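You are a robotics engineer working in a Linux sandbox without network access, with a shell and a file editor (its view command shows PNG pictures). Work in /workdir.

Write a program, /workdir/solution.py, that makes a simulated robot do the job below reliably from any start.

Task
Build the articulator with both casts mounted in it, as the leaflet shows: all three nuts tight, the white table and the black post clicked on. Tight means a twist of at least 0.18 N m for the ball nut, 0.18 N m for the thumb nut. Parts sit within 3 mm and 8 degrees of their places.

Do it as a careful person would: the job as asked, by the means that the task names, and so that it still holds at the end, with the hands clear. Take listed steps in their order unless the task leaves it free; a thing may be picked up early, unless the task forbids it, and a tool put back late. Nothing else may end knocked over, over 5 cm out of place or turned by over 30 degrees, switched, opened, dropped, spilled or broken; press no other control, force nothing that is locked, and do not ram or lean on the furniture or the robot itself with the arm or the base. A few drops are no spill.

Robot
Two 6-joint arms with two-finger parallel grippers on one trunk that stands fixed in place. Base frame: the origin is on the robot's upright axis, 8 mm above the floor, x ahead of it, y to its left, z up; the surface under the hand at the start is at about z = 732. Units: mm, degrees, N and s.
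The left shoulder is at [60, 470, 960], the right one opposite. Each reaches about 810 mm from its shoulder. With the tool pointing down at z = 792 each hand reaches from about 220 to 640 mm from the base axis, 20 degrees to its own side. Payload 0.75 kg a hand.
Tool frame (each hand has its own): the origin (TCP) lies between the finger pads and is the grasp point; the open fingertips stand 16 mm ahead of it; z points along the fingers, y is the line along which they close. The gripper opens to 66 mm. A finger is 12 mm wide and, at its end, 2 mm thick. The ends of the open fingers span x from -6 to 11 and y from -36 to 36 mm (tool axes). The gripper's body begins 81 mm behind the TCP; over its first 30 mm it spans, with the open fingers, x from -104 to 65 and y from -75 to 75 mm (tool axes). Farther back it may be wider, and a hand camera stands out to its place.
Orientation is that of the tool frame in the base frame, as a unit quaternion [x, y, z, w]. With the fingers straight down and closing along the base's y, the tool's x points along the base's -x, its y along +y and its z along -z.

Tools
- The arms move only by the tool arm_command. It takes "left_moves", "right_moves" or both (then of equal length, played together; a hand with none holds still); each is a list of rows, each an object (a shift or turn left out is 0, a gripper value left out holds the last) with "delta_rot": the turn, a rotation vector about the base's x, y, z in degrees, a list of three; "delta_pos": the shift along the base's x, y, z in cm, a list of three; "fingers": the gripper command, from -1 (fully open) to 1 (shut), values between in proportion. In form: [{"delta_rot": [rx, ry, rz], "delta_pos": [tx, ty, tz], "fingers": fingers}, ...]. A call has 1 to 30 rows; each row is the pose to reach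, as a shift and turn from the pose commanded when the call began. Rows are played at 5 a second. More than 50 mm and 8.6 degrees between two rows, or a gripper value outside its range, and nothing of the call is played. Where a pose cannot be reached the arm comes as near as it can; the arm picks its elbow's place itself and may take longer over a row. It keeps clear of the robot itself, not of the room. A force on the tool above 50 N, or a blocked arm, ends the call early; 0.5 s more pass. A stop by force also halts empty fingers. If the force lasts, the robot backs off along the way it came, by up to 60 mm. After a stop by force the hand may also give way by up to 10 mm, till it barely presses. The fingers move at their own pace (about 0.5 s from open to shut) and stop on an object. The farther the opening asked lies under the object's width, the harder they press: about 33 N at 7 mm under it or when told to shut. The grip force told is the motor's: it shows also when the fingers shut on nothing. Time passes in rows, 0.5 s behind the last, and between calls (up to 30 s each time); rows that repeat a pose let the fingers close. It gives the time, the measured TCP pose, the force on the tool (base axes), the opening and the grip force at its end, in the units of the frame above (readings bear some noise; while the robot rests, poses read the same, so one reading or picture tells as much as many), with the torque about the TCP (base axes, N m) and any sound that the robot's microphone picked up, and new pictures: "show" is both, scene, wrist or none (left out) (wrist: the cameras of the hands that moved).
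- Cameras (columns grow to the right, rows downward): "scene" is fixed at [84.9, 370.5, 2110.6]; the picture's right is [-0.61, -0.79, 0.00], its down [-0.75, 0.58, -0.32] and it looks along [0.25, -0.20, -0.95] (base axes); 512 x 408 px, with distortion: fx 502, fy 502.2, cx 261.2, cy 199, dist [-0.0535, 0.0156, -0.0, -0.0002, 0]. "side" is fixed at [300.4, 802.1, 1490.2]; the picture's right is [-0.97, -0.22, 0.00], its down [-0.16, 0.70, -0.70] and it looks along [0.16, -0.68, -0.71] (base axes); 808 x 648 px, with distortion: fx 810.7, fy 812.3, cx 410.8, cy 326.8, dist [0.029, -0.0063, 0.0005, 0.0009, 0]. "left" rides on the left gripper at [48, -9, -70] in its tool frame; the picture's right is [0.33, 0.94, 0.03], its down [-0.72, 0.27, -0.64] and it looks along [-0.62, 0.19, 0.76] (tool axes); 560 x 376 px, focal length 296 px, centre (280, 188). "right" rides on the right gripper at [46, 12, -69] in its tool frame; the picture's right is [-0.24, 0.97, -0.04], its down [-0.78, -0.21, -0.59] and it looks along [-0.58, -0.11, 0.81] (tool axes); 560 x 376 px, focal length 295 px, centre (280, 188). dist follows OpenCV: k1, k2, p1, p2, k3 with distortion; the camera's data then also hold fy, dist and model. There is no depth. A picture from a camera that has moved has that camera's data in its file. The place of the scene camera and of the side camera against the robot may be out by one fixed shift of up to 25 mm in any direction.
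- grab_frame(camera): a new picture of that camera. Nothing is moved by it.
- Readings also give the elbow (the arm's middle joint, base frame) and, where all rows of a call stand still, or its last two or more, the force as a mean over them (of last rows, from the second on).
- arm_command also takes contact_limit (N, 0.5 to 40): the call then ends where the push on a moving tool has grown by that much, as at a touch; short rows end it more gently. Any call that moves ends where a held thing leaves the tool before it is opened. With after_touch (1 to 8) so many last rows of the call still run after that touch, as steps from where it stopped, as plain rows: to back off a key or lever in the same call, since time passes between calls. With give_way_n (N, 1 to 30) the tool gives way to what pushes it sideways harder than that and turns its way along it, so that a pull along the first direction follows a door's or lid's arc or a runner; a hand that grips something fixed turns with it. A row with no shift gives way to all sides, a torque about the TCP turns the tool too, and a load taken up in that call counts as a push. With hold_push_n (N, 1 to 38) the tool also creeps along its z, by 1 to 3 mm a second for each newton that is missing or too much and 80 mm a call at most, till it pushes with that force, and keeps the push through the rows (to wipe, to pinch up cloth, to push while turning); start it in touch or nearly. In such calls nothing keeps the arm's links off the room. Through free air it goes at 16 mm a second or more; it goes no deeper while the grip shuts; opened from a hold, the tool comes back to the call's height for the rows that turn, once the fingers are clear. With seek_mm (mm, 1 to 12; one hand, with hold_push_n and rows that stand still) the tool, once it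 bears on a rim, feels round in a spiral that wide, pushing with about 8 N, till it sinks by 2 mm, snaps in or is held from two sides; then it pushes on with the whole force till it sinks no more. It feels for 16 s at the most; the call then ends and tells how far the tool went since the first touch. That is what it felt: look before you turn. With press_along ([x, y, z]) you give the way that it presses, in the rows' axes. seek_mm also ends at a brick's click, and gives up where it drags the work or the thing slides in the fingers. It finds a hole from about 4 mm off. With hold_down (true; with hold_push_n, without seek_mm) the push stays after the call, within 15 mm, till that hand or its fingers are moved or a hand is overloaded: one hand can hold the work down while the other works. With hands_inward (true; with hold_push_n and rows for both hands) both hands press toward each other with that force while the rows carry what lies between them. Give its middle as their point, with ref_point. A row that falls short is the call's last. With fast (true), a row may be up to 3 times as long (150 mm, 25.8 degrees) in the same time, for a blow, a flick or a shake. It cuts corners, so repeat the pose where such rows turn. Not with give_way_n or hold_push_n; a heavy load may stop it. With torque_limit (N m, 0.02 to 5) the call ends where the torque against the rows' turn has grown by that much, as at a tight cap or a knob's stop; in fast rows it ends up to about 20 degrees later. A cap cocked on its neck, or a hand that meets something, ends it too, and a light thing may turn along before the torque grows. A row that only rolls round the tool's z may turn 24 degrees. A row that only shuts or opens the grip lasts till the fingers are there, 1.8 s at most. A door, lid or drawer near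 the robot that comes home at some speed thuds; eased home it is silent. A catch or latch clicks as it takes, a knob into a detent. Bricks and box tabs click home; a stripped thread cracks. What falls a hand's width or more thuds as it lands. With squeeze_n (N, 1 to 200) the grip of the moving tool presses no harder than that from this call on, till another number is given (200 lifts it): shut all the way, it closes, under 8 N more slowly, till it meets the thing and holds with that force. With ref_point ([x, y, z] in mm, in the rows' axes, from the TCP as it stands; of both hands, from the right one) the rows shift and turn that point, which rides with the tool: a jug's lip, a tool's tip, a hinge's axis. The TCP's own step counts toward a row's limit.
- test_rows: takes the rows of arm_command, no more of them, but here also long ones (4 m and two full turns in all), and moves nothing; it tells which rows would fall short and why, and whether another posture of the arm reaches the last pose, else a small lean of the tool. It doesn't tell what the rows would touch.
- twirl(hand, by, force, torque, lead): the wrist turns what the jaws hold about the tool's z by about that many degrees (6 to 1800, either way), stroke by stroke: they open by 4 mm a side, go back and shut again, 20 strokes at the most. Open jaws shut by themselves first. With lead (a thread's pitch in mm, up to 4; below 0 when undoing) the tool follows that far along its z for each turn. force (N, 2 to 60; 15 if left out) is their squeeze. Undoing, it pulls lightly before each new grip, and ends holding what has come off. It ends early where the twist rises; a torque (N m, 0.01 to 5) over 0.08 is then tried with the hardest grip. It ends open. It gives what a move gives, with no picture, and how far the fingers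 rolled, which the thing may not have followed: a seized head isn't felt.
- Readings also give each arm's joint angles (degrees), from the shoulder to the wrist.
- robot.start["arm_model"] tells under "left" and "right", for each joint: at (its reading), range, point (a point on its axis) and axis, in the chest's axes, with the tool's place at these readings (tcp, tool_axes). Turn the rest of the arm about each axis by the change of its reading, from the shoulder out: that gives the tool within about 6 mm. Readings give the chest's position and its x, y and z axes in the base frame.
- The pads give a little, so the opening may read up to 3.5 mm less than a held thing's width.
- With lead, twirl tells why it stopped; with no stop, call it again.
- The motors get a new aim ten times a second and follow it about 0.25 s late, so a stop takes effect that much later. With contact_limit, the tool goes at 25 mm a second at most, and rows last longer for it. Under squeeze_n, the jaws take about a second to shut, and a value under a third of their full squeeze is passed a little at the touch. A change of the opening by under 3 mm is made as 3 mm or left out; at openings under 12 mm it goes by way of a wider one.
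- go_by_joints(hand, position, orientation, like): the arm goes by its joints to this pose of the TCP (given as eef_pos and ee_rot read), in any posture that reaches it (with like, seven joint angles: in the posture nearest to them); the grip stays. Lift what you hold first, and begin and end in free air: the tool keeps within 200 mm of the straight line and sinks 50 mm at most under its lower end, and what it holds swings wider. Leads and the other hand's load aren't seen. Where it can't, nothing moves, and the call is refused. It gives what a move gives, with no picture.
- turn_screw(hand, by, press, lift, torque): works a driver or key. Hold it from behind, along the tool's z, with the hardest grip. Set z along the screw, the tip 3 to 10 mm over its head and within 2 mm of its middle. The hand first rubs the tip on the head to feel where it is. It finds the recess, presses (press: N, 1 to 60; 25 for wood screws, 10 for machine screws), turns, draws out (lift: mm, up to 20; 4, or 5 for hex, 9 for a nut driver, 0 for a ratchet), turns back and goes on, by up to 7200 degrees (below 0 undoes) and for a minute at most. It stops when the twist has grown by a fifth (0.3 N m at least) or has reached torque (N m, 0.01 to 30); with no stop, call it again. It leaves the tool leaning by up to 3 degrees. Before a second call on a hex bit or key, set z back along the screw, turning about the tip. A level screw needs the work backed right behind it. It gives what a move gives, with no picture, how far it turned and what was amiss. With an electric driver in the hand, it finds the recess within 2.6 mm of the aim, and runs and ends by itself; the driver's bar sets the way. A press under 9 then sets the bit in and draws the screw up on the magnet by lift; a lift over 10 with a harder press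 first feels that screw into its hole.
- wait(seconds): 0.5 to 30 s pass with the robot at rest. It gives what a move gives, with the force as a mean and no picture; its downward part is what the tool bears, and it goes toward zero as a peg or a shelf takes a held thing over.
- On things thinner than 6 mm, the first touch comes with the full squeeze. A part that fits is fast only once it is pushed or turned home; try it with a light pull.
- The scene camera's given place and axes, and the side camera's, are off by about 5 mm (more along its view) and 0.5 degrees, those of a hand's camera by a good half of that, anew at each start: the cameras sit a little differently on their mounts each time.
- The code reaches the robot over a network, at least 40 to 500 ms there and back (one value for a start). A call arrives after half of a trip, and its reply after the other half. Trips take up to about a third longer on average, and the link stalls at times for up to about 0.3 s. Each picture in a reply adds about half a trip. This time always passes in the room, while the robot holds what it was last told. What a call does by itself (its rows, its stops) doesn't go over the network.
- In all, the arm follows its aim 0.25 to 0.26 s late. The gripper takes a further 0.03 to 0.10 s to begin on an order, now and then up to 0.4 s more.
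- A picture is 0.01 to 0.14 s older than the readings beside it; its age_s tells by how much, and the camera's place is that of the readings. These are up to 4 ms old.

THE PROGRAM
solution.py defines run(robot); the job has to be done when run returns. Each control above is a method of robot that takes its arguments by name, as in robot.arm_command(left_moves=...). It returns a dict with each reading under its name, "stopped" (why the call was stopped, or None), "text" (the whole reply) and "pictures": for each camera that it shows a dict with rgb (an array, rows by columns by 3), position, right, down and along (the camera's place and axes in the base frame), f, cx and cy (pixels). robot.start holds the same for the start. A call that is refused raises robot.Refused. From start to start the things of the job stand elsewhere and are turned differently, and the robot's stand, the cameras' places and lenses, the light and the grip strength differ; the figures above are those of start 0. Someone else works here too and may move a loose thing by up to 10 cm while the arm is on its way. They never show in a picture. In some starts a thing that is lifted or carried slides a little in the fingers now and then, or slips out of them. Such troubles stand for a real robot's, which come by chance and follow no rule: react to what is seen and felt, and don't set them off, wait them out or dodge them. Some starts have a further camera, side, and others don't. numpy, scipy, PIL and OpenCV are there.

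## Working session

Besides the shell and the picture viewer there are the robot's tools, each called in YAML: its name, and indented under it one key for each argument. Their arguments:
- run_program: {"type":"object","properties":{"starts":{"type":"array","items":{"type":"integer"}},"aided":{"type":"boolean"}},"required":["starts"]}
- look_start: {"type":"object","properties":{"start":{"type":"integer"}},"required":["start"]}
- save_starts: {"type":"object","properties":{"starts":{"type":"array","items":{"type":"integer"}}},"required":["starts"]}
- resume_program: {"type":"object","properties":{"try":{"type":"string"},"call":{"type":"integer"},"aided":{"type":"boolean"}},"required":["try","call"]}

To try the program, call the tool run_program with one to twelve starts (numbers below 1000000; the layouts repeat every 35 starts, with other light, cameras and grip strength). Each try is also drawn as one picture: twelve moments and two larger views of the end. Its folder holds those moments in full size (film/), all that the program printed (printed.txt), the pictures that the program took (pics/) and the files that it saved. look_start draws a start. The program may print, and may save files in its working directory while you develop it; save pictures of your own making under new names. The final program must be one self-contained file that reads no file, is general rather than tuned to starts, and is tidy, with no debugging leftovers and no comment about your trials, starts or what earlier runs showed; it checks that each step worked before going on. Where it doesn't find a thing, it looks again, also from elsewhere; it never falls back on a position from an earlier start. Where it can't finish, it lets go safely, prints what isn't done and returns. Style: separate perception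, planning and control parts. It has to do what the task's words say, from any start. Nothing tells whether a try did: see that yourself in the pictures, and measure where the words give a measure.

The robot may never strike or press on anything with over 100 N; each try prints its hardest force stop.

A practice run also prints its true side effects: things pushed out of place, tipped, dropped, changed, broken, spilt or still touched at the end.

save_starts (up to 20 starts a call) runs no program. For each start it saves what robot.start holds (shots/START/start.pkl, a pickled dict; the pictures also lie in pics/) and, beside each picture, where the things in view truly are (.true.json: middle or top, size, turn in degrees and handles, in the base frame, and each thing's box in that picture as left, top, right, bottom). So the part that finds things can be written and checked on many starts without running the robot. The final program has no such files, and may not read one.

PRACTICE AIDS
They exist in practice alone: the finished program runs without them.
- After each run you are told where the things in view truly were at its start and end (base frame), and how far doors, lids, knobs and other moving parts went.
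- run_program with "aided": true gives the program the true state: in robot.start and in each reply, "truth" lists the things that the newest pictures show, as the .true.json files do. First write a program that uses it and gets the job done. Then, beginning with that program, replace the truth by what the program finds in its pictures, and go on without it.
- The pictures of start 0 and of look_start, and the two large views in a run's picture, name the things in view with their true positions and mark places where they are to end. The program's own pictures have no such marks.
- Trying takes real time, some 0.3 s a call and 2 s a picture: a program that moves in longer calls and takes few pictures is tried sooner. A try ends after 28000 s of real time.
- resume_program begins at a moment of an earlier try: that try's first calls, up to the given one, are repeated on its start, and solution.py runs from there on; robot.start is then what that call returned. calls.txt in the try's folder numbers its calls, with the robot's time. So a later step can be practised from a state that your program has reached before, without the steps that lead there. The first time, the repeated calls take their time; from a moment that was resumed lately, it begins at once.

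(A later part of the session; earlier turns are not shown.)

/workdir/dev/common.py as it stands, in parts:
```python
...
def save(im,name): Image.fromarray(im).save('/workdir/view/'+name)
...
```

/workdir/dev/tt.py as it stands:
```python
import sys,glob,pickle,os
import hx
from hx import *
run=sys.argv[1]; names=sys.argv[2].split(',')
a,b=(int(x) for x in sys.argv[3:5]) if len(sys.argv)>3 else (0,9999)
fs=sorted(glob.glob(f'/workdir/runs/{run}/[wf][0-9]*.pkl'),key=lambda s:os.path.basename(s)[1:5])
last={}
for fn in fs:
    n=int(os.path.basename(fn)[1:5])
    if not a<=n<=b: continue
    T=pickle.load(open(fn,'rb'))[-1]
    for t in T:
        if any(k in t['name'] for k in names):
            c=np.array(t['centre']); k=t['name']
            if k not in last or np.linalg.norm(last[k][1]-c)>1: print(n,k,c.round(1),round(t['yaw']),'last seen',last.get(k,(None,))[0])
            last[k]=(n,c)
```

```bash
cd /workdir && W=200 ./lg 054_start197 22 120; sed -n 28,116p runs/054_start197/aims.txt | awk '{printf "%s %s %s |", $1,$2,$3; for(i=4;i<=15;i++) printf " %.1f", $i; printf " |"; for(i=16;i<=NF;i++) printf " %s",$i; print ""}' | cut -c1-150
```

```text
 22 scale 1 bench 735.6 [ 0.5 -0.1 -0.1 -1.1 1.1 3.6] [ 0.5 -0.1 0.4 -1.1 -1.1 3.9]
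 27 found 1.24 bel (578.5 168.8 742.2) y30 t90 | d (0.5 -0.8 0.8) y-61 t91
 27 pick right frame lean 22 tilt 0 q [46. 59. 54. 3. 45. -8.]
 29 look frame 0.23 bel (495 -4.3 785.3) y-20 t0 | d (-1 -0.7 0.7) y-20 t0
 30 look frame 0.21 bel (495 -4.3 785.5) y-20 t0 | d (-1 -0.7 0.5) y-20 t0
 33 settle (0.2 -0.2 -2.3)
 35 settle (-0.5 -0.3 0.2)
 36 shut 59.8 F(5.1 4.7 1.5) T02 w59.3 tip(496.2 -2 740.4)
 38 burden 6.4 F(-0.5 1.5 -11.6) T0.08 w42.4 tip(405 -96.8 759.4)
 38 look frame -0.15 bel (405 -98.2 804.6) y-20 t1.9 | d (21 27.2 -6.6) y-40 t12
 38 put_down
 40 ASTRAY right [-0.9 3.9 1. -0.9 -0.5 -0.2] [ 58. 48. 60. 22. 53. -56.]
 41 !! stopped in row 2 (right hand): the force on the tool changed by as much as was asked; the commanded pose now lies on the row's line, as far along as the tool got 
 42 ASTRAY right [-1. 4.2 0.6 -1.6 -0.4 0.5] [ 58. 48. 60. 22. 52. -56.]
 43 !! stopped in row 2 (right hand): the force on the tool changed by as much as was asked; the commanded pose now lies on the row's line, as far along as the tool got 
 43 TROUBLE something is in the way of the right hand
 43 recover
 44 put_down
 45 ASTRAY right [-0.7 0.6 0.4 -0.4 -1.1 0.9] [ 45. 56. 52. 14. 53. -36.]
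 46 !! stopped in row 2 (right hand): the force on the tool changed by as much as was asked; the commanded pose now lies on the row's line, as far along as the tool got 
 47 look frame -0.12 bel (483 6.4 829) y1 t1.1 | d (12 39.6 -18) y-19 t27
 48 ASTRAY right [-0.2 0.7 -0.7 -0.2 -0.8 1.1] [ 45. 58. 52. 14. 50. -36.]
 49 !! stopped in row 1 (right hand): the force on the tool changed by as much as was asked; the commanded pose now lies on the row's line, as far along as the tool got 
 50 look frame -0.13 bel (487.4 1.7 803.7) y1 t0.6 | d (10.6 32.3 -7.7) y-19 t10
 52 ASTRAY right [-0.2 0.8 -0.9 0.6 -0.9 1.3] [ 45. 59. 53. 13. 50. -36.]
 53 !! stopped in row 2 (right hand): the force on the tool changed by as much as was asked; the commanded pose now lies on the row's line, as far along as the tool got 
 57 ASTRAY right [ 0.2 0.7 -0.9 -0. -0.2 1.6] [ 44. 59. 53. 13. 49. -36.]
 58 !! stopped in row 2 (right hand): the force on the tool changed by as much as was asked; the commanded pose now lies on the row's line, as far along as the tool got 
 60 settle (0.5 1.8 5.5)
 61 lower True (3.2 1.8 5.9) lean 23 tilt -1 F(-13 -15.3 2.3) T0.53 w42.5 tip(490.9 4.3 746.3)
 61 let_go
 65 shut 59.8 F(11.4 11.4 -3.2) T0.06 w0 tip(481.9 -18.1 793)
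 67 look frame -0.20 bel (487.5 0 785.4) y0 t0 | d (10.5 27 0.6) y-19 t0
 67 search
 72 found 1.317696247106353 bel (497.3 27.8 785.3) y-18 t0 | d (0.7 -0.8 0.7) y-19 t0
 72 pick right frame lean -30 tilt 0 q [ 44. 62. 52. 22. 42. 136.]
 74 look frame 0.16 bel (497.4 27.8 785.4) y-18 t0 | d (0.6 -0.8 0.6) y-19 t0
 75 look frame 0.16 bel (497.5 27.9 785.6) y-18 t0 | d (0.5 -0.9 0.4) y-19 t0
 78 settle (-0.2 -1.3 -2.3)
 81 settle (-0.3 0.2 -0.1)
 82 shut 59.8 F(-10.8 -9.6 2.5) T-0.16 w57.7 tip(498.9 31.6 741.5)
 84 burden 5.1 F(8.7 7.6 -13) T05 w42.4 tip(417.2 -65.3 763.6)
 84 look frame -0.15 bel (416.4 -68.7 807.7) y-19 t0.9 | d (13.6 38.7 -9.7) y-20 t11
 84 put_down
 85 ASTRAY right [ 1.3 3.9 0.9 -0.5 0.3 0.3] [ 50. 45. 71. 31. 39. 118.]
 86 !! stopped in row 1 (right hand): the force on the tool changed by as much as was asked; the commanded pose now lies on the row's line, as far along as the tool got 
 87 ASTRAY right [ 1.3 3.9 1.2 -0.6 0.8 0.3] [ 50. 44. 71. 31. 39. 119.]
 88 !! stopped in row 2 (right hand): the force on the tool changed by as much as was asked; the commanded pose now lies on the row's line, as far along as the tool got 
 88 TROUBLE something is in the way of the right hand
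 88 recover
 89 put_down
 90 !! stopped in row 17 (right hand): the held thing left the tool; the commanded pose is now the measured one 
 90 TROUBLE the right arm was stopped: stopped in row 17 (right hand): the held thing left the tool; the commanded pose is now the measured one
 90 recover
 95 search
 100 found 1.6613320837547163 bel (448.5 -57.6 785.6) y6 t0 | d (-0.5 0.6 0.4) y6 t0
 100 pick right frame lean -15 tilt 0 q [ 43. 49. 73. 13. 46. 136.]
 101 look frame 0.14 bel (448.4 -57.5 785.7) y6 t0 | d (-0.4 0.5 0.3) y6 t0
 102 look frame 0.10 bel (448.4 -57.4 785.5) y6 t0 | d (-0.4 0.4 0.5) y6 t0
 103 settle (-0.6 -0.5 -0.7)
 105 settle (-0.1 0.2 -1.4)
 106 shut 59.8 F(11 8.5 -0.1) T0.04 w59.3 tip(448.2 -54.7 738.9)
 108 burden 5.4 F(2.4 1.3 -12.5) T07 w58.3 tip(408.6 -98.3 759.2)
 108 look frame 0.06 bel (413.5 -80 803.6) y3 t16.6 | d (-0.5 -1 1.4) y2 t16
 108 put_down
 109 !! stopped in row 8 (right hand): the held thing left the tool; the commanded pose is now the measured one 
 109 TROUBLE the right arm was stopped: stopped in row 8 (right hand): the held thing left the tool; the commanded pose is now the measured one
 109 recover
 115 END 0 real 474
29 0 1 | 46.0 49.1 63.0 2.9 46.0 -8.1 46.1 49.7 63.2 2.5 45.9 -7.8 | -2.2 -1.4 2.7 -0.07 0.09 0.0 0.0 171.6
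30 0 1 | 45.9 55.2 56.4 3.2 45.4 -8.1 46.1 56.0 57.0 2.5 45.8 -7.6 | -8.4 -9.1 3.2 -0.25 0.18 0.11 0.0 173.7
31 0 1 | 45.8 52.9 57.4 3.4 45.3 -8.4 46.0 56.0 57.0 3.2 45.6 -8.0 | 7.7 8.3 -3.6 -0.11 0.04 0.02 0.0 175.4
32 0 1 | 46.2 52.8 57.6 3.1 45.2 -8.1 46.3 56.0 57.1 2.5 45.6 -7.5 | 11.5 12.3 -3.5 -0.13 0.16 0.0 0.0 176.8
33 0 1 | 45.8 52.7 57.8 3.4 45.2 -8.4 46.2 56.0 57.3 2.5 45.6 -7.5 | 10.3 10.2 -3.6 -0.19 0.09 0.03 0.0 178.3
34 0 1 | 45.9 58.4 53.3 3.6 45.4 -8.5 46.0 59.1 53.8 3.2 45.6 -8.0 | -11.5 -11.9 3.2 0.11 -0.19 0.01 0.0 180.4
35 0 1 | 46.3 57.2 54.4 3.3 45.2 -8.1 46.2 59.0 54.2 2.8 45.7 -7.7 | 6.9 7.6 -1.8 -0.05 0.13 0.02 0.0 181.8
36 0 1 | 46.3 57.2 54.4 3.3 45.2 -8.1 46.2 59.0 54.4 2.7 45.4 -7.7 | 5.1 4.7 1.5 -0.27 -0.06 -0.02 0.0 183.3
37 0 1 | 46.1 34.7 98.7 4.6 22.7 -9.6 46.4 37.9 98.3 4.7 22.9 -10.3 | 8.2 10.0 -2.5 -0.07 0.06 0.13 0.0 189.9
38 0 1 | 46.3 31.3 97.7 4.5 27.0 -9.5 46.3 35.1 98.4 4.3 27.3 -9.5 | -0.5 1.5 -11.6 -0.01 -0.18 0.08 0.0 191.9
40 0 1 | 57.2 50.6 60.6 20.9 51.9 -56.3 58.1 48.0 60.0 21.6 52.5 -56.1 | -7.1 -4.6 27.0 -0.57 0.59 0.51 6.39 202.1
41 0 0 | 58.1 46.6 59.6 21.9 52.5 -56.1 58.1 47.9 60.0 21.7 52.6 -56.1 | -3.4 -4.8 3.5 0.18 -0.02 -0.02 6.39 203.6
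42 0 1 | 57.1 50.8 60.4 20.3 51.9 -55.6 58.1 47.9 60.2 21.7 52.4 -56.1 | -7.2 -5.7 27.3 -0.53 0.65 0.42 6.39 206.0
43 0 0 | 58.1 46.6 59.8 21.9 52.3 -56.0 58.1 47.9 60.2 21.7 52.4 -56.0 | -2.5 -5.4 3.5 0.12 0.03 -0.02 6.39 207.5
44 0 1 | 58.1 42.6 57.8 21.5 54.8 -54.7 58.1 47.9 59.5 21.4 54.1 -55.1 | 3.2 4.4 -14.3 0.14 -0.11 -0.09 6.39 209.9
45 0 1 | 44.5 54.9 52.0 13.3 51.7 -34.7 45.2 55.6 52.0 13.6 52.9 -35.6 | -7.0 -4.7 4.5 0.0 0.44 0.41 6.39 215.7
46 0 0 | 45.2 54.2 51.5 13.7 53.1 -35.6 45.2 55.6 51.9 13.6 53.2 -35.6 | -10.4 -10.7 -2.9 0.25 -0.3 -0.13 6.39 217.1
47 0 1 | 44.3 54.9 52.0 13.0 51.7 -34.4 45.0 55.6 52.7 13.5 52.0 -35.5 | 0.3 1.0 4.2 0.05 0.58 0.47 6.39 219.0
48 0 1 | 44.3 57.4 51.4 13.4 49.2 -35.2 44.5 58.0 52.4 13.5 50.1 -36.3 | -14.5 -15.9 5.1 0.1 0.8 0.66 6.39 221.4
49 0 0 | 44.5 56.8 51.7 13.7 50.3 -36.7 44.5 58.1 52.1 13.6 50.4 -36.7 | 1.0 -0.1 -1.6 0.19 -0.15 0.13 6.39 222.8
50 0 1 | 44.5 57.4 52.2 13.4 49.2 -35.0 44.5 58.1 52.6 13.3 50.1 -36.1 | -3.0 -6.0 4.4 0.13 0.66 0.62 6.39 224.2
51 0 1 | 44.3 57.8 51.3 13.5 48.8 -35.1 44.5 58.4 52.6 13.1 49.8 -36.2 | -14.9 -16.8 4.1 0.06 0.81 0.68 6.39 226.1
52 0 1 | 44.3 58.0 51.3 13.8 48.7 -34.9 44.5 58.5 52.6 13.1 49.7 -36.2 | -11.2 -14.4 5.3 0.03 0.8 0.88 6.39 227.5
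53 0 0 | 44.4 57.2 52.1 13.6 49.9 -36.6 44.4 58.6 52.5 13.5 50.0 -36.6 | -7.5 -6.5 -1.0 0.24 -0.17 0.03 6.39 228.9
54 0 1 | 44.6 57.8 52.1 13.5 48.8 -35.1 44.5 58.6 52.5 13.3 49.9 -36.5 | -6.2 -9.3 2.8 0.05 0.71 0.67 6.39 230.3
55 0 1 | 44.5 57.8 51.7 13.5 48.8 -35.1 44.5 58.6 52.5 13.3 49.5 -36.3 | -2.6 -4.4 1.9 -0.13 0.65 0.67 6.39 231.8
56 0 1 | 44.5 58.0 52.1 13.6 48.8 -34.9 44.4 58.7 52.6 13.4 49.4 -36.3 | -3.5 -4.9 3.0 0.06 0.36 0.54 6.39 233.3
57 0 1 | 44.6 58.1 51.3 13.5 49.0 -34.6 44.4 58.7 52.6 13.4 49.3 -36.3 | -5.0 -7.9 2.9 -0.1 0.65 0.73 6.39 234.8
58 0 0 | 44.4 57.5 52.0 13.6 49.5 -36.0 44.4 58.8 52.4 13.5 49.6 -36.0 | -7.9 -6.7 -1.3 0.06 -0.24 -0.13 6.39 236.0
59 0 1 | 44.6 57.8 52.1 13.5 48.8 -35.1 44.5 58.8 52.6 13.2 49.2 -36.0 | 2.9 1.8 2.0 0.1 0.59 0.37 6.39 237.4
60 0 1 | 44.3 57.8 51.3 13.8 49.2 -35.1 44.5 58.8 52.6 13.4 49.4 -35.8 | -13.7 -13.0 -2.1 -0.06 -0.29 0.07 6.39 238.9
61 0 1 | 44.5 58.8 51.2 13.8 48.0 -35.5 44.4 59.5 52.5 13.3 48.3 -37.2 | -13.0 -15.3 2.3 0.25 0.19 0.53 6.39 241.1
62 0 1 | 44.4 58.0 52.1 13.4 48.2 -35.5 44.5 59.5 52.6 13.1 48.5 -36.3 | 4.2 1.9 -0.4 0.15 0.39 0.4 0.0 242.4
63 0 1 | 44.4 58.0 52.1 13.4 48.2 -35.5 44.5 59.5 52.6 13.1 48.5 -36.1 | 1.0 0.9 -1.1 -0.12 0.08 0.05 0.0 243.9
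64 0 1 | 43.4 47.3 61.3 13.4 49.6 -37.1 43.5 50.2 61.4 13.3 49.1 -37.1 | 10.8 10.8 -4.5 0.13 -0.22 -0.03 0.0 246.5
65 0 1 | 43.4 47.3 61.3 13.4 49.6 -37.1 43.5 50.2 61.4 13.1 49.7 -37.2 | 11.4 11.4 -3.2 -0.15 0.14 0.06 0.0 248.4
66 0 1 | 43.4 47.3 61.3 13.4 49.6 -37.1 43.5 50.2 61.4 13.4 49.7 -37.4 | 11.2 11.0 -4.0 -0.09 -0.04 0.0 0.0 250.1
67 0 1 | 43.4 47.3 61.3 13.4 49.6 -37.1 43.5 50.2 61.4 13.4 49.7 -37.4 | 11.1 11.9 -3.2 -0.06 -0.01 0.03 0.0 251.1
68 0 1 | -3.0 -22.9 121.2 1.0 81.4 -5.8 -2.8 -21.9 121.5 1.0 81.1 -6.2 | 7.1 0.3 2.3 0.03 -0.27 0.02 0.0 256.5
70 1 1 | -51.4 46.6 40.1 12.9 81.6 125.7 -51.3 47.0 40.6 12.9 81.8 125.3 | -13.2 16.9 -4.2 -0.18 -0.09 0.0 0.0 265.6
71 1 1 | -40.8 32.0 66.9 -11.2 68.2 49.2 -41.0 34.7 66.9 -10.9 68.3 49.5 | 11.2 -10.1 -0.5 0.14 0.01 -0.07 0.0 271.6
72 1 1 | -33.2 43.4 52.2 -26.1 67.0 -119.8 -33.4 43.6 53.2 -25.6 67.1 -119.6 | -15.5 9.4 -1.5 0.1 0.0 -0.04 0.0 278.1
73 1 1 | 2.1 -23.5 121.6 1.1 79.4 -0.7 2.1 -21.9 121.3 0.9 79.5 -0.8 | 8.5 -0.8 2.0 -0.08 -0.2 0.04 0.0 312.7
74 0 1 | 42.6 50.7 64.0 23.5 40.7 133.5 42.5 50.9 64.3 23.4 41.2 133.3 | 0.8 0.4 2.8 -0.17 0.2 0.12 0.0 318.6
75 0 1 | 43.7 57.6 55.8 22.4 41.2 135.6 43.3 58.0 56.8 22.9 41.3 134.4 | -11.2 -11.0 3.4 0.14 -0.2 -0.07 0.0 321.0
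76 0 1 | 43.8 57.8 55.4 22.0 41.5 135.9 43.4 58.3 56.2 22.3 41.6 135.0 | -9.9 -10.0 1.3 0.16 -0.17 -0.08 0.0 322.6
77 0 1 | 43.8 55.4 56.1 22.0 41.0 136.0 43.4 58.3 56.3 22.4 41.6 135.0 | 5.3 5.4 -4.8 0.0 -0.09 -0.02 0.0 324.1
78 0 1 | 43.9 55.4 55.8 21.9 40.9 136.1 43.4 58.3 56.2 22.4 41.6 135.0 | -1.5 -1.7 -5.2 0.16 -0.17 -0.09 0.0 325.6
79 0 1 | 44.3 61.4 51.0 21.4 41.9 137.1 44.1 61.7 52.4 21.7 41.4 136.0 | -12.5 -11.8 3.3 0.16 -0.18 -0.11 0.0 327.6
80 0 1 | 43.9 61.4 50.9 21.6 41.9 137.1 44.0 61.7 52.3 21.7 41.4 136.2 | -11.8 -11.1 3.6 0.08 -0.27 -0.04 0.0 329.1
81 0 1 | 44.1 61.5 50.8 21.6 42.0 136.7 44.0 61.8 51.8 21.8 41.9 136.3 | -13.8 -10.8 2.9 0.1 -0.24 -0.05 0.0 330.6
82 0 1 | 44.1 61.5 50.8 21.6 42.0 136.7 44.0 61.8 51.8 21.6 41.9 136.5 | -10.8 -9.6 2.5 -0.03 -0.47 -0.16 0.0 332.1
83 0 1 | 42.7 37.7 96.7 43.0 21.6 111.5 42.5 40.5 96.6 43.3 21.6 112.0 | 11.9 8.5 -3.4 -0.02 0.15 -0.19 0.0 338.6
84 0 1 | 42.6 34.1 96.7 37.1 24.7 119.2 42.6 37.5 97.0 37.5 24.3 117.8 | 8.7 7.6 -13.0 -0.12 -0.2 -0.05 0.0 340.9
85 0 1 | 51.7 47.2 71.5 31.1 39.2 118.8 50.5 44.5 70.9 31.5 39.0 118.5 | 1.6 -8.3 22.4 -0.28 -0.02 0.05 5.1 348.1
86 0 0 | 50.4 43.3 70.5 31.8 38.9 118.5 50.4 44.5 70.9 31.6 39.0 118.5 | -1.4 -0.2 3.3 0.02 -0.5 -0.3 5.1 349.4
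87 0 1 | 51.8 47.1 71.7 30.9 39.7 118.9 50.5 44.5 70.9 31.4 39.0 118.6 | 2.7 -6.5 20.8 -0.1 -0.14 -0.05 5.1 351.9
88 0 0 | 50.5 43.5 70.0 31.2 39.5 119.0 50.5 44.7 70.4 31.1 39.6 119.0 | 1.4 1.0 2.2 -0.09 -0.18 -0.13 5.1 353.5
89 0 1 | 50.5 39.4 68.5 30.1 41.7 121.1 50.4 44.6 69.9 29.9 41.3 120.8 | 3.4 4.7 -16.7 0.26 -0.19 -0.12 5.1 355.9
90 0 0 | 37.5 43.4 76.0 36.7 44.2 101.6 37.5 44.6 76.3 36.5 44.2 101.6 | 0.8 0.0 0.3 0.08 0.03 -0.03 5.1 360.7
91 0 1 | 37.5 43.2 76.0 36.7 44.2 101.6 37.5 44.6 76.3 36.2 44.4 101.8 | -6.5 -4.0 -1.1 0.1 -0.26 -0.11 0.0 362.1
92 0 1 | 37.5 43.2 76.0 36.7 44.2 101.6 37.5 44.6 76.3 36.2 44.4 101.8 | -0.8 -1.1 -1.1 -0.04 0.15 0.04 0.0 363.6
93 0 1 | 37.5 43.2 76.0 36.4 44.4 101.6 37.5 44.6 76.3 36.2 44.4 101.8 | 3.9 2.5 -0.3 -0.11 0.25 0.15 0.0 364.8
94 0 1 | 37.5 41.5 75.5 35.8 45.1 102.6 37.5 44.2 76.2 35.6 44.9 102.3 | 1.3 0.8 -5.0 0.1 -0.22 -0.16 0.0 366.3
95 0 1 | 34.8 34.0 80.8 34.4 49.0 102.3 34.9 36.5 81.0 34.7 48.6 102.1 | 9.9 7.6 -3.7 0.12 -0.19 -0.15 0.0 368.6
97 0 1 | 51.4 42.3 48.9 -14.0 86.7 -101.3 51.3 43.1 49.0 -13.9 86.9 -101.1 | -4.1 -5.6 -0.4 0.02 0.05 -0.01 0.0 382.2
98 0 1 | 48.0 38.0 52.9 1.4 87.2 -15.1 48.1 40.6 53.0 1.3 87.1 -15.3 | 10.9 13.2 1.0 0.05 -0.1 0.02 0.0 386.5
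100 0 1 | 30.8 32.8 68.4 30.3 63.3 107.4 30.8 35.4 68.6 30.1 63.4 107.1 | 12.9 8.4 0.4 -0.17 0.18 0.18 0.0 395.6
101 0 1 | 42.4 41.1 76.8 12.3 50.1 136.3 42.2 41.1 77.5 12.2 49.9 136.2 | 1.8 1.9 3.3 -0.2 0.21 0.05 0.0 428.8
102 0 1 | 43.1 46.2 73.9 12.6 47.4 136.4 43.1 46.4 75.0 12.2 47.3 136.4 | -6.9 -7.6 3.0 -0.18 0.22 0.07 0.0 431.1
103 0 1 | 42.9 46.3 73.8 12.5 47.5 136.8 43.0 46.6 74.7 12.4 47.4 136.4 | -10.2 -8.3 2.7 0.12 -0.25 0.0 0.0 432.8
104 0 1 | 43.4 48.9 72.3 12.5 46.1 136.6 43.3 49.5 72.9 12.3 46.7 136.5 | -7.6 -8.1 3.1 -0.17 0.22 0.07 0.0 434.9
105 0 1 | 43.4 46.7 72.9 12.6 46.0 136.6 43.3 49.4 73.1 12.7 46.0 136.5 | 10.1 9.1 -4.1 -0.16 0.14 0.03 0.0 436.4
106 0 1 | 43.4 46.7 72.9 12.6 46.0 136.6 43.3 49.2 73.5 12.6 45.6 136.8 | 11.0 8.5 -0.1 0.18 0.57 0.04 0.0 437.9
107 0 1 | 42.8 37.8 91.1 15.1 36.9 133.3 42.8 40.8 91.1 15.2 36.9 133.2 | 10.2 10.0 -4.1 -0.22 0.15 0.0 0.0 441.7
108 0 1 | 42.8 34.7 90.4 13.9 40.7 134.9 42.8 38.1 91.2 13.9 40.5 134.4 | 2.4 1.3 -12.5 0.09 -0.24 -0.07 0.0 443.8
109 0 0 | 43.0 28.5 88.7 11.8 49.4 137.5 43.0 29.6 89.0 11.8 49.4 137.5 | 2.2 0.3 0.2 -0.12 0.21 0.06 5.44 447.0
110 0 1 | 43.0 28.2 88.5 11.8 49.4 137.5 43.0 29.6 89.0 11.7 49.5 137.5 | -3.7 -3.0 -2.6 0.18 -0.2 -0.06 0.0 448.2
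111 0 1 | 43.0 28.2 88.5 11.8 49.4 137.5 43.0 29.6 89.0 12.0 49.3 137.3 | 1.2 2.8 -0.7 -0.14 0.08 0.01 0.0 449.7
112 0 1 | 43.0 28.3 88.5 12.0 49.3 137.5 43.0 29.6 89.0 12.0 49.3 137.3 | 0.5 0.3 -0.4 -0.13 0.08 0.03 0.0 450.9
113 0 1 | 43.0 26.7 87.9 11.7 50.3 137.6 43.0 29.1 88.9 12.1 49.9 137.3 | -0.1 -1.5 -7.2 0.18 -0.23 -0.01 0.0 452.4
114 0 1 | 41.8 20.4 87.8 11.2 56.8 137.8 41.9 22.7 88.7 11.3 56.6 137.4 | -0.6 -0.7 -6.0 0.18 -0.18 -0.04 0.0 454.9
115 0 1 | -2.7 -23.1 121.0 0.8 81.3 -6.0 -3.0 -22.0 120.8 1.0 81.3 -6.1 | 6.9 1.4 1.2 0.03 -0.26 -0.05 0.0 460.1
```

View /workdir/runs/054_start197/film.png

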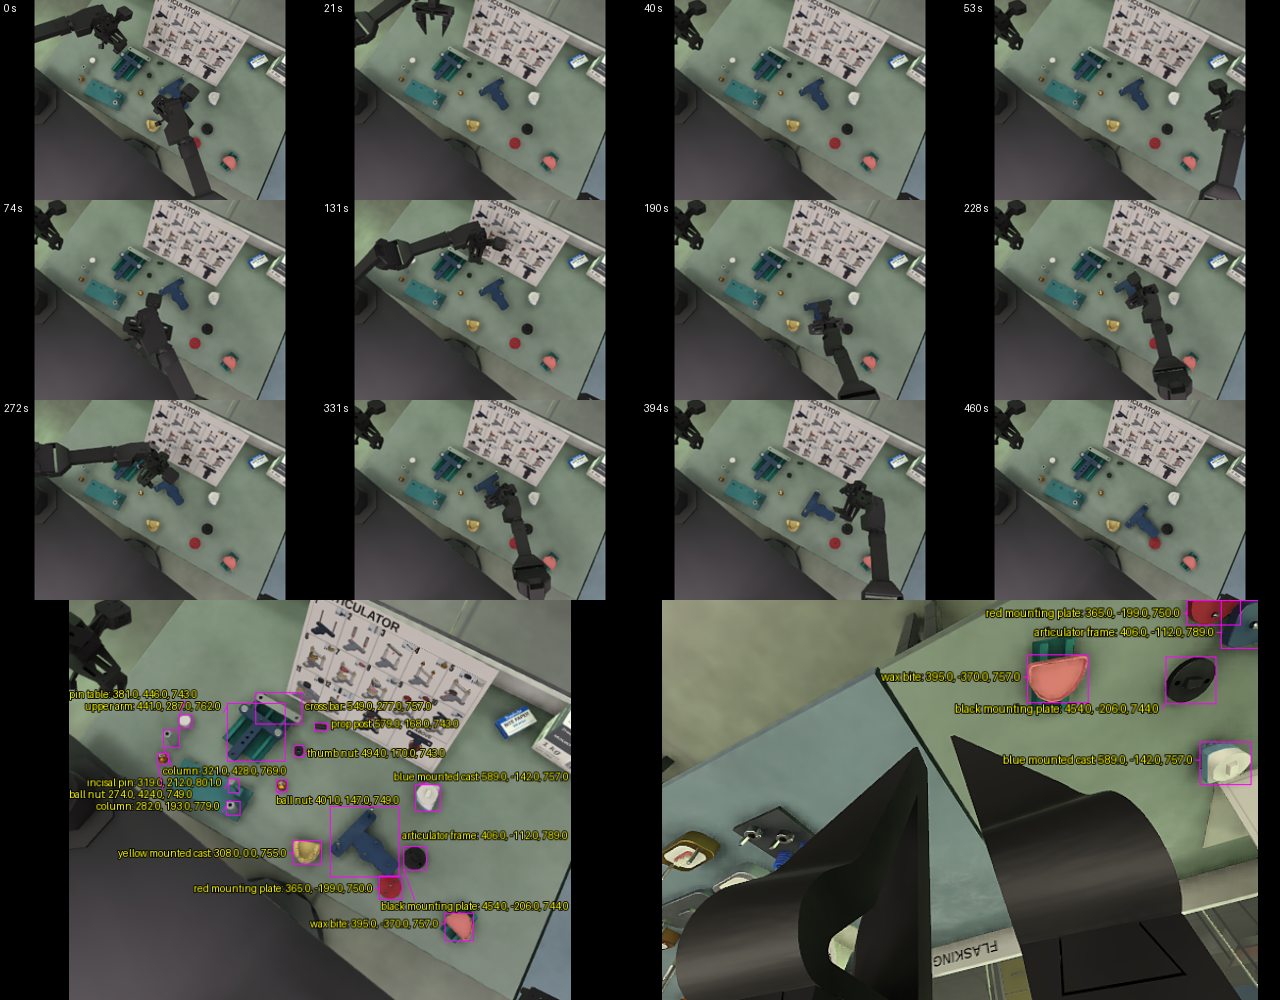

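```bash
cd /workdir && grep -n "^FRAME" -B1 -A10 src/2_shapes.py | cut -c1-170; for d in runs/04[0-9]_* runs/050_* runs/054_*; do [ -f $d/log.txt ] && awk -v d=$(basename $d) '/pick (left|right) +frame/{p=1; s=$3" lean "$6} p&&/shut/{match($0,/w[0-9.]+/); w0=substr($0,RSTART,RLENGTH); match($0,/tip\([^)]*\)/); t0=substr($0,RSTART+4,RLENGTH-5)} p&&/burden/{match($0,/w[0-9.]+/); w1=substr($0,RSTART,RLENGTH); match($0,/tip\([^)]*\)/); t1=substr($0,RSTART+4,RLENGTH-5); b=$3; q=1; next} q&&/look/{split(t0,a," "); split(t1,c," "); n=split($0,z," "); printf "%s %s %s %s drag %.0f burden %s ev %s %s\n", d,s,w0,w1,sqrt((a[1]-c[1])^2+(a[2]-c[2])^2),b,$4,z[n]; p=0;q=0}' $d/log.txt; done
```

```text
170-PALE = "white steel floor"
171:FRAME = Kind("frame", frame_shape(), 360, "navy")
172-COLUMN = Kind("column", column_shape(), 0, PALE, "hole", drum(3.4, 64.0, 64.6))
173-CROSS_BAR = Kind("cross bar", cross_bar_shape(), 180, PALE, "steel white")
174-BALL_NUT = Kind("ball nut", ball_nut_shape(), 0, "gold yellow")
175-BLACK_PLATE = Kind("black plate", black_plate_shape(), 180, "black")
176-TABLE = Kind("white table", table_shape(), 0, PALE)
177-YELLOW_CAST = Kind("yellow cast", yellow_cast_shape(), 360, PALE + " gold yellow", "gold yellow")
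178-WAX = Kind("wax bite", wax_shape(), 360, "pink")
179-BLUE_CAST = Kind("blue cast", blue_cast_shape(), 360, PALE + " sky")
180-RED_PLATE = Kind("red plate", red_plate_shape(), 180, "red")
181-ARM = Kind("upper arm", upper_arm_shape(), 360, "navy sky")
040_start126 right lean -8 w57.6 w57.6 drag 91 burden 5.9 ev 0.16 t1
040_start131 right lean 15 w60.5 w60.5 drag 97 burden 6.4 ev 0.19 t1
040_start132 right lean 0 w55.1 w55.1 drag 27 burden 2.4 ev 0.12 t1
040_start135 left lean 0 w55.1 w55.1 drag 47 burden 3.2 ev 0.13 t0
040_start136 left lean 0 w55.4 w55.4 drag 2 burden 2.4 ev 0.10 t1
040_start137 left lean 0 w59.5 w59.5 drag 35 burden 6.9 ev 0.09 t2
040_start138 right lean 0 w55.9 w55.9 drag 7 burden 4.0 ev 0.10 t1
040_start139 left lean 8 w57.0 w57.0 drag 74 burden 5.8 ev 0.20 t1
041_start126 right lean -8 w57.6 w57.6 drag 90 burden 6.5 ev 0.16 t1
041_start135 left lean 8 w56.4 w56.4 drag 45 burden 1.6 ev 0.12 t0
041_start137 left lean 0 w59.5 w59.5 drag 40 burden 6.6 ev 0.09 t2
041_start138 right lean 0 w55.9 w55.9 drag 9 burden 3.9 ev 0.09 t1
041_start143 right lean -15 w60.8 w60.8 drag 99 burden 5.4 ev 0.11 t1
041_start151 left lean 8 w57.8 w57.8 drag 85 burden 5.8 ev 0.12 t2
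041_start155 left lean 22 w60.9 w60.9 drag 128 burden 7.4 ev 0.12 t2
041_start157 right lean 0 w58.1 w58.1 drag 3 burden 5.8 ev 0.14 t1
043_start144 left lean 0 w56.8 w56.8 drag 5 burden 7.4 ev 0.11 t1
043_start145 right lean 8 w60.1 w60.1 drag 5 burden 6.0 ev 0.17 t1
043_start146 left lean 0 w58.1 w58.1 drag 4 burden 5.6 ev 0.15 t2
043_start147 right lean -15 w60.7 w60.5 drag 57 burden 2.2 ev 0.13 t1
043_start148 right lean -8 w60.9 w60.9 drag 5 burden 7.4 ev 0.07 t2
043_start148 right lean 8 w59.2 w59.2 drag 6 burden 7.3 ev 0.09 t1
043_start149 right lean 0 w58.0 w58.0 drag 4 burden 5.3 ev 0.12 t1
043_start150 right lean 0 w55.6 w55.6 drag 52 burden 2.8 ev 0.14 t1
044_start150 right lean 0 w55.6 w55.6 drag 53 burden 3.2 ev 0.12 t1
044_start152 right lean 0 w56.8 w56.8 drag 6 burden 7.4 ev 0.18 t2
044_start153 left lean 45 w56.4 w56.4 drag 77 burden 2.8 ev 0.21 t0
044_start153 left lean 0 w55.0 w55.0 drag 12 burden 2.7 ev 0.09 t1
044_start154 right lean -30 w58.2 w58.2 drag 41 burden 7.4 ev 0.20 t2
044_start156 right lean 0 w59.4 w59.4 drag 5 burden 7.1 ev 0.16 t2
044_start158 right lean 0 w57.0 w57.0 drag 39 burden 6.5 ev 0.16 t1
044_start159 right lean 0 w55.2 w55.2 drag 3 burden 4.0 ev 0.10 t1
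044_start160 left lean 0 w58.5 w58.5 drag 61 burden 7.4 ev 0.15 t2
049_start162 right lean 22 w59.2 w58.4 drag 130 burden 3.5 ev 0.17 t1
049_start163 right lean -8 w58.6 w58.6 drag 50 burden 7.4 ev 0.09 t3
049_start163 right lean -0 w58.6 w58.6 drag 6 burden 7.4 ev 0.12 t2
049_start164 right lean 0 w57.4 w57.4 drag 6 burden 7.4 ev 0.11 t1
049_start165 right lean 0 w56.3 w56.3 drag 5 burden 6.0 ev 0.13 t1
049_start166 right lean -8 w60.5 w60.5 drag 99 burden 5.3 ev 0.09 t1
049_start167 right lean 0 w55.2 w55.2 drag 27 burden 0.8 ev 0.08 t1
049_start168 left lean -8 w58.8 w58.5 drag 45 burden 6.2 ev 0.17 t1
049_start169 right lean 0 w55.7 w55.7 drag 6 burden 4.7 ev 0.11 t1
050_start164 right lean 0 w57.4 w57.4 drag 4 burden 7.4 ev 0.10 t1
050_start168 left lean 15 w58.8 w58.5 drag 51 burden 4.9 ev 0.14 t1
050_start171 left lean 0 w55.5 w55.5 drag 6 burden 7.4 ev 0.09 t2
050_start174 left lean 8 w56.9 w56.9 drag 74 burden 4.0 ev 0.14 t1
050_start175 left lean 0 w57.7 w57.7 drag 31 burden 4.9 ev 0.13 t1
050_start176 left lean 8 w55.4 w55.4 drag 79 burden 7.2 ev 0.15 t2
050_start179 left lean 0 w56.8 w56.8 drag 3 burden 4.9 ev 0.19 t1
050_start180 right lean 8 w60.1 w60.1 drag 7 burden 7.4 ev 0.15 t2
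054_start196 right lean -8 w57.5 w57.5 drag 85 burden 4.2 ev 0.14 t1
054_start197 right lean 22 w59.3 w42.4 drag 132 burden 6.4 ev -0.15 t12
054_start197 right lean -30 w57.7 w42.4 drag 127 burden 5.1 ev -0.15 t11
054_start197 right lean -15 w59.3 w58.3 drag 59 burden 5.4 ev 0.06 t16
```

```bash
cd /workdir && grep -n "def frame_shape" -A14 src/2_shapes.py | cut -c1-170; ls runs/054_start197 | tr '\n' ' '; sed -n 1,106p dev/hx.py | cut -c1-220
```

```text
8:def frame_shape(rod=(53.4, 54.4, 3.6, 97.7), height=13.3, bar=(67.6, 15.1, 7.4), stem=(20.9, -73.2, 10.8), disc=29.9,
9-                peg=(18.4, 2.5, 17.0), stud=(-54.6, 2.7, 19.6)):
10-    pieces = [slab(bar[0], rod[1] - bar[1], rod[1] + bar[1], FOOT, height, bar[2], crease=0.1),
11-              slab(stem[0], stem[1], rod[1], FOOT, height, stem[2], crease=0.1),
12-              drum(disc, FOOT, height, count=48, crease=0.1),
13-              drum(stud[1], height, stud[2], 0, stud[0], count=10, outline=0.4)]
14-    for side in (-1, 1):
15-        pieces += [drum(rod[2], height, rod[3], side * rod[0], rod[1], count=12, outline=0.3),
16-                   drum(peg[1], height, peg[2], side * peg[0], count=10, outline=0.4)]
17-    return pieces
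18-
19-
20-def puck(radius, bottom, rim, face, top, count=24, outline=1.0, shown=(0.3, 0.3)):
21-    """A drum with a chamfer from its rim up to its face. `shown` tells how well those two edges show."""
22-    foot, edge, crown = (ring(*size, count=count) for size in ((radius, bottom), (radius, rim), (face, top)))
aims.txt calls.txt f0027.pkl f0072.pkl f0100.pkl film film.png log.txt o0029_frame.jpg o0030_frame.jpg o0038_frame.jpg o0047_frame.jpg o0050_frame.jpg o0067_frame.jpg o0074_frame.jpg o0075_frame.jpg o0084_frame.jpg o0101_frame.jpg o0102_frame.jpg o0108_frame.jpg pics printed.txt solution.py survey.pkl w0029_0.pkl w0030_0.pkl w0038_0.pkl w0047_0.pkl w0050_0.pkl w0067_0.pkl w0074_0.pkl w0075_0.pkl w0084_0.pkl w0101_0.pkl w0102_0.pkl w0108_0.pkl """dev harness: logging, pickling, resume"""
import sol,pickle,copyreg,time,os,traceback,glob
from sol import *
from PIL import Image
np.set_printoptions(precision=1,suppress=True,linewidth=250)
KIND={'articulator frame':FRAME,'upper arm':ARM,'cross bar':CROSS_BAR,'black mounting plate':BLACK_PLATE,'red mounting plate':RED_PLATE,'wax bite':WAX,'yellow mounted cast':YELLOW_CAST,'blue mounted cast':BLUE_CAST,'pin 
def kind_of(n): return next(k for k in KIT if k.name==n)
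def shape_of(n): return kind_of(n).shape
sol.kind_of=kind_of; sol.shape_of=shape_of; kind_of.__module__=shape_of.__module__='sol'
copyreg.pickle(Kind,lambda k:(kind_of,(k.name,))); copyreg.pickle(Shape,lambda s:(shape_of,(next(k.name for k in KIT if k.shape is s),)))
class S: gw=0; n=0; job=None; depth=0; pic=0; truth=[]; shots=[]
def log(*a): print(f'{S.n:4d}'+' '*S.depth,*a,file=open('log.txt','a'))
def f(v): return '('+' '.join(f'{x:.1f}' for x in v)+')'
def extra(r):
    t=r['text'].split('chest axes')[-1].strip().split('\n')[1:]
    return ' | '.join(l for l in t if l.strip() and not l.startswith(('stopped','stops so far')) and 'mean force' not in l and '.png' not in l and not l.startswith(('pictures','truth')))[:300]
class Rob:
    def __init__(s,r): s.r=r; s.start=r.start; s.Refused=r.Refused
    def arm_command(s,**kw):
        r=s.r.arm_command(**kw); S.n+=1
        if r.get('pictures') and 'truth' in r: S.truth=r['truth']
        e=extra(r)
        if r['stopped'] or e: log('!!',r['stopped'] or '',e)
        return r
def state(p):
    W=S.job.world; F=W.part(FRAME); P=p.place(); c=carry(W.sized(P),p.shape.centre)
    o=f'bel {f(c)} y{heading(P[:3,0]):.0f} t{angle_between(P[:3,2],UP):.1f}'
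    T=[t for t in S.truth if KIND.get(t['name']) is p.kind]
    if T:
        t=min(T,key=lambda t:np.linalg.norm(t['centre']-c)); o+=f" | true-bel {f(t['centre']-c)} y{t['yaw']:.0f} t{t.get('tilt',0):.0f}"
        tf=[t for t in S.truth if KIND.get(t['name']) is FRAME]
        if tf and p.parent is F:
            tf=tf[0]; o+=' inframe '+f((rot_z(tf['yaw']).T@(np.array(t['centre'])-tf['centre'])+(0,0,tf['size'][2]/2-t['size'][2]/2))/W.scale+(F.shape.centre-p.shape.centre)*(1,1,0))
    if p.parent is F: o+=' loc '+f(p.local[:3,3]/W.scale)
    return o
def overlay(arm,parts,tag):
    W=S.job.world; sh=arm.shot(); im=cv2.resize((255*(arm.reply['pictures'][arm.side]['rgb']/255.)**.7).astype(np.uint8),None,fx=2,fy=2,interpolation=cv2.INTER_CUBIC)
    for p in parts:
        c=Contour(sh.view,p.shape,W.belief.relation(arm.hand.camera,p)[0],W.scale,W.screens(arm.hand,p))
        for u in np.round(c.pixels*2+.5).astype(int): im[u[1]:u[1]+2,u[0]:u[0]+2]=(255,0,255)
    Image.fromarray(im).save(f'o{S.n:04d}_{tag}.jpg',quality=88)
def wrap_(cls,name,after=None,before=None,indent=False):
    fn=getattr(cls,name)
    def g(self,*a,**k):
        if before: before(self,*a,**k)
        S.depth+=indent
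        try: r=fn(self,*a,**k)
        except Trouble as e:
            if not hasattr(e,'told'): e.told=1; log('TROUBLE',e)
            raise
        except Exception as e:
            if not hasattr(e,'told'): e.told=1; log('ERROR',traceback.format_exc()[-900:])
            raise
        finally: S.depth-=indent
        if after: after(self,r,*a,**k)
        return r
    setattr(cls,name,g)
def dump(tag):
    j=S.job; A=j.worker.arms.values(); r=next(iter(A)).robot
    for a in A: a.robot=None
    pickle.dump(j,open(f's{S.n}.pkl','wb'))
    for a in A: a.robot=r
    log('DUMP',tag,'t',max(a.reply['time_s'] for a in A),'real',round(time.time()-S.t0))
def ft(a): return f"F{f(a.reply[a.side+'_ft_force'])} T{a.reply[a.side+'_torque'][2]} w{a.opening} tip{f(carry(a.tool,FINGERTIP))}"
def tool(T): return f'lean {np.degrees(np.arctan2(-T[2,0],-T[2,2])):.0f} tilt {np.degrees(np.arcsin(T[2,1])):.0f}'
def install():
    for n in ('search','put_down','hover','insert','push_home','touch','screw','recover','let_go','tighten','tour','poke'):
        if hasattr(Worker,n): wrap_(Worker,n,before=lambda s,*a,n=n,**k:log(n),indent=True)
    wrap_(Worker,'pick',before=lambda s,a,p,g:log('pick',a.side,p.kind.name,tool(p.place()@g.tool),'q',a.hand.joints_for(p.place()@g.tool).round()),indent=True)
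    wrap_(Worker,'look',lambda s,r,a,p,*_,**k:(log(f'look {p.kind.name} {r:.2f}',state(p)),overlay(a,[p]+s.world.riders(p)+[q for q in [s.world.load(a.side)] if q and p is s.frame],p.kind.name.split()[0])))
    def law(s,r,a,*_,**k):
        p=s.world.load(a.side); log('work',r,state(s.frame),*(['\n'+' '*(9+S.depth),state(p)] if p else [])); overlay(a,[s.frame]+[q for q in s.world.parts if q is p or q.parent is s.frame],'work')
    def rec(W,sh,p):
        a=S.job.worker.arms[sh.side]; pickle.dump((W,(a.side,a.reply['pictures'][a.side],a.joints,a.ways,a.opening),W.kit.index(p),S.truth),open(f'w{S.n:04d}_{W.kit.index(p)}.pkl','wb'))
    wrap_(World,'watch',before=rec)
    def fa(F,p,shots,area): pickle.dump((F,p,[(s.side,s.view.raw,s.joints,s.ways,s.opening) for s in shots],area,S.truth),open(f'f{S.n:04d}.pkl','wb'))
    wrap_(Finder,'suspects',lambda F,r,*_:log('suspects',*map(f,r)),fa); wrap_(Finder,'find_frame',lambda F,r,*_:log('found',r,state(S.job.frame)),lambda F,s,a:fa(F,None,s,a))
    wrap_(Finder,'find_tumbled',lambda F,r,p,*_:log('found',round(r,2),state(p)),fa); wrap_(View,'__init__',lambda v,r,p:setattr(v,'raw',p))
    wrap_(Arm,'wiggle',lambda a,r,*_:log('wiggled',ft(a)),lambda a,*_:log('wiggle',ft(a)))
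    wrap_(Worker,'lower',lambda s,r,a,pl,*_,**k:log('lower',r,f(s.world.load(a.side).place()[:3,3]-pl()[:3,3]),tool(a.tool),ft(a)))
    wrap_(Worker,'close_on',before=lambda s,a,p,g:setattr(S,'gw',g.width)); wrap_(Arm,'grip',lambda a,r,o,**k:log('shut',round(S.gw,1),ft(a)) if o==0 and k else 0)
    wrap_(Arm,'settle',lambda a,r,g,p,*_,**k:log('settle',f(a.miss(g,p))))
    wrap_(Arm,'press',lambda a,r,F,*_,**k:log('press',a.side,F,ft(a)))
    wrap_(Arm,'spin',lambda a,r,*_,**k:log('spin',r,round(a.joints[5]),ft(a)))
    wrap_(Arm,'play',lambda a,r,*_,**k:print(S.n,int(a.side=='left'),int(r),*np.round([*a.aim,*a.joints,*a.reply[a.side+'_ft_force'],*a.reply[a.side+'_torque'],a.burden,a.reply['time_s']],2),file=open('aims.txt','a')))
    wrap_(Arm,'start_afresh',before=lambda a:log('ASTRAY',a.side,a.aim-a.slack_aim(),a.joints.round())); wrap_(Arm,'tug',lambda a,r:log('tug',r,ft(a)))
    wrap_(Arm,'lift',lambda a,r,*_:log('burden',round(a.burden,1),ft(a) if a.pace<.3 else ''))
    wrap_(Job,'advance',before=lambda j:dump('== '+j.steps_left[0].kind.name))
    wrap_(Arm,'shot',lambda a,r:S.shots.append((a.side,a.reply['pictures'][a.side],a.joints,a.ways,a.opening)) if not S.job.worker.planner else 0)
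    def sv(s,r): pickle.dump((S.start,S.shots),open('survey.pkl','wb')); S.shots=[]; __import__('ctypes').CDLL(None).malloc_trim(0); log('scale',round(s.world.scale,3),'bench',round(s.world.bench_height,1),*[a.hand.arm.e
    wrap_(Worker,'survey',sv)
def inject(chance,seed,kinds=None):
    """opens the fingers part way through a flight with a load"""
    rng=np.random.default_rng(seed); fly=Worker.fly; done=set()
    def g(w,a,goal,*r,**k):
        p=w.world.load(a.side)
        if p and p not in done and p is not w.frame and (kinds is None or p.kind in kinds):
            done.add(p)
            if rng.uniform()<chance:
                w.park(a.partner); path=w.planner.flight(a.side,a.tool,goal); aims=[q+a.lead(q,np.zeros(6)) for q in path]
                rows=[x for pr in zip([a.aim,*aims],aims) for x in a.rows_between(*pr,a.pace)]; n=min(len(rows),int(rng.integers(3,11))); rows=(rows+rows[-1:]*2)[:n+2]; o=forward(a.side,a.aim)
                mv=[dict(delta_pos=((t[:3,3]-o[:3,3])/10).tolist(),delta_rot=np.degrees(to_twist(pose(t[:3,:3]@o[:3,:3].T))[3:]).tolist(),**({'fingers':-1} if i>=n-1 else {})) for i,t in enumerate(forward(a.side,q) for q
                rp=a.robot.arm_command(**{a.side+'_moves':mv}); a.take_reply(rp); a.aim=a.slack_aim() if rp['stopped'] else rows[-1]; a.grip(0)
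                log('INJECTED',p.kind.name,f(p.place()[:3,3])); raise Trouble('injected drop of '+p.kind.name)
        return fly(w,a,goal,*r,**k)
    Worker.fly=g
```

```bash
cd /workdir && python3 -c "
from PIL import Image
ims=[Image.open(f'runs/054_start197/o{n:04d}_frame.jpg').resize((700,470)) for n in (30,38,102,108)]
m=Image.new('RGB',(1400,940))
for i,im in enumerate(ims): m.paste(im,(700*(i%2),470*(i//2)))
m.save('view/a.png')"; cat runs/054_start197/calls.txt | sed -n 34,39p | cut -c1-300; python3 dev/tt.py 054_start197 frame 2>&1 | head -30
```

```text
34 180.4 s arm_command
35 181.8 s arm_command
36 183.3 s arm_command
37 189.9 s arm_command
38 191.9 s arm_command
39 199.2 s arm_command
27 articulator frame [494.  -5. 786.] -20 last seen None
38 articulator frame [426. -71. 798.] -40 last seen 30
47 articulator frame [495.  46. 811.] -19 last seen 38
50 articulator frame [498.  34. 796.] -19 last seen 47
67 articulator frame [498.  27. 786.] -19 last seen 50
84 articulator frame [430. -30. 798.] -20 last seen 75
100 articulator frame [448. -57. 786.] 6 last seen 84
108 articulator frame [413. -81. 805.] 2 last seen 102
```

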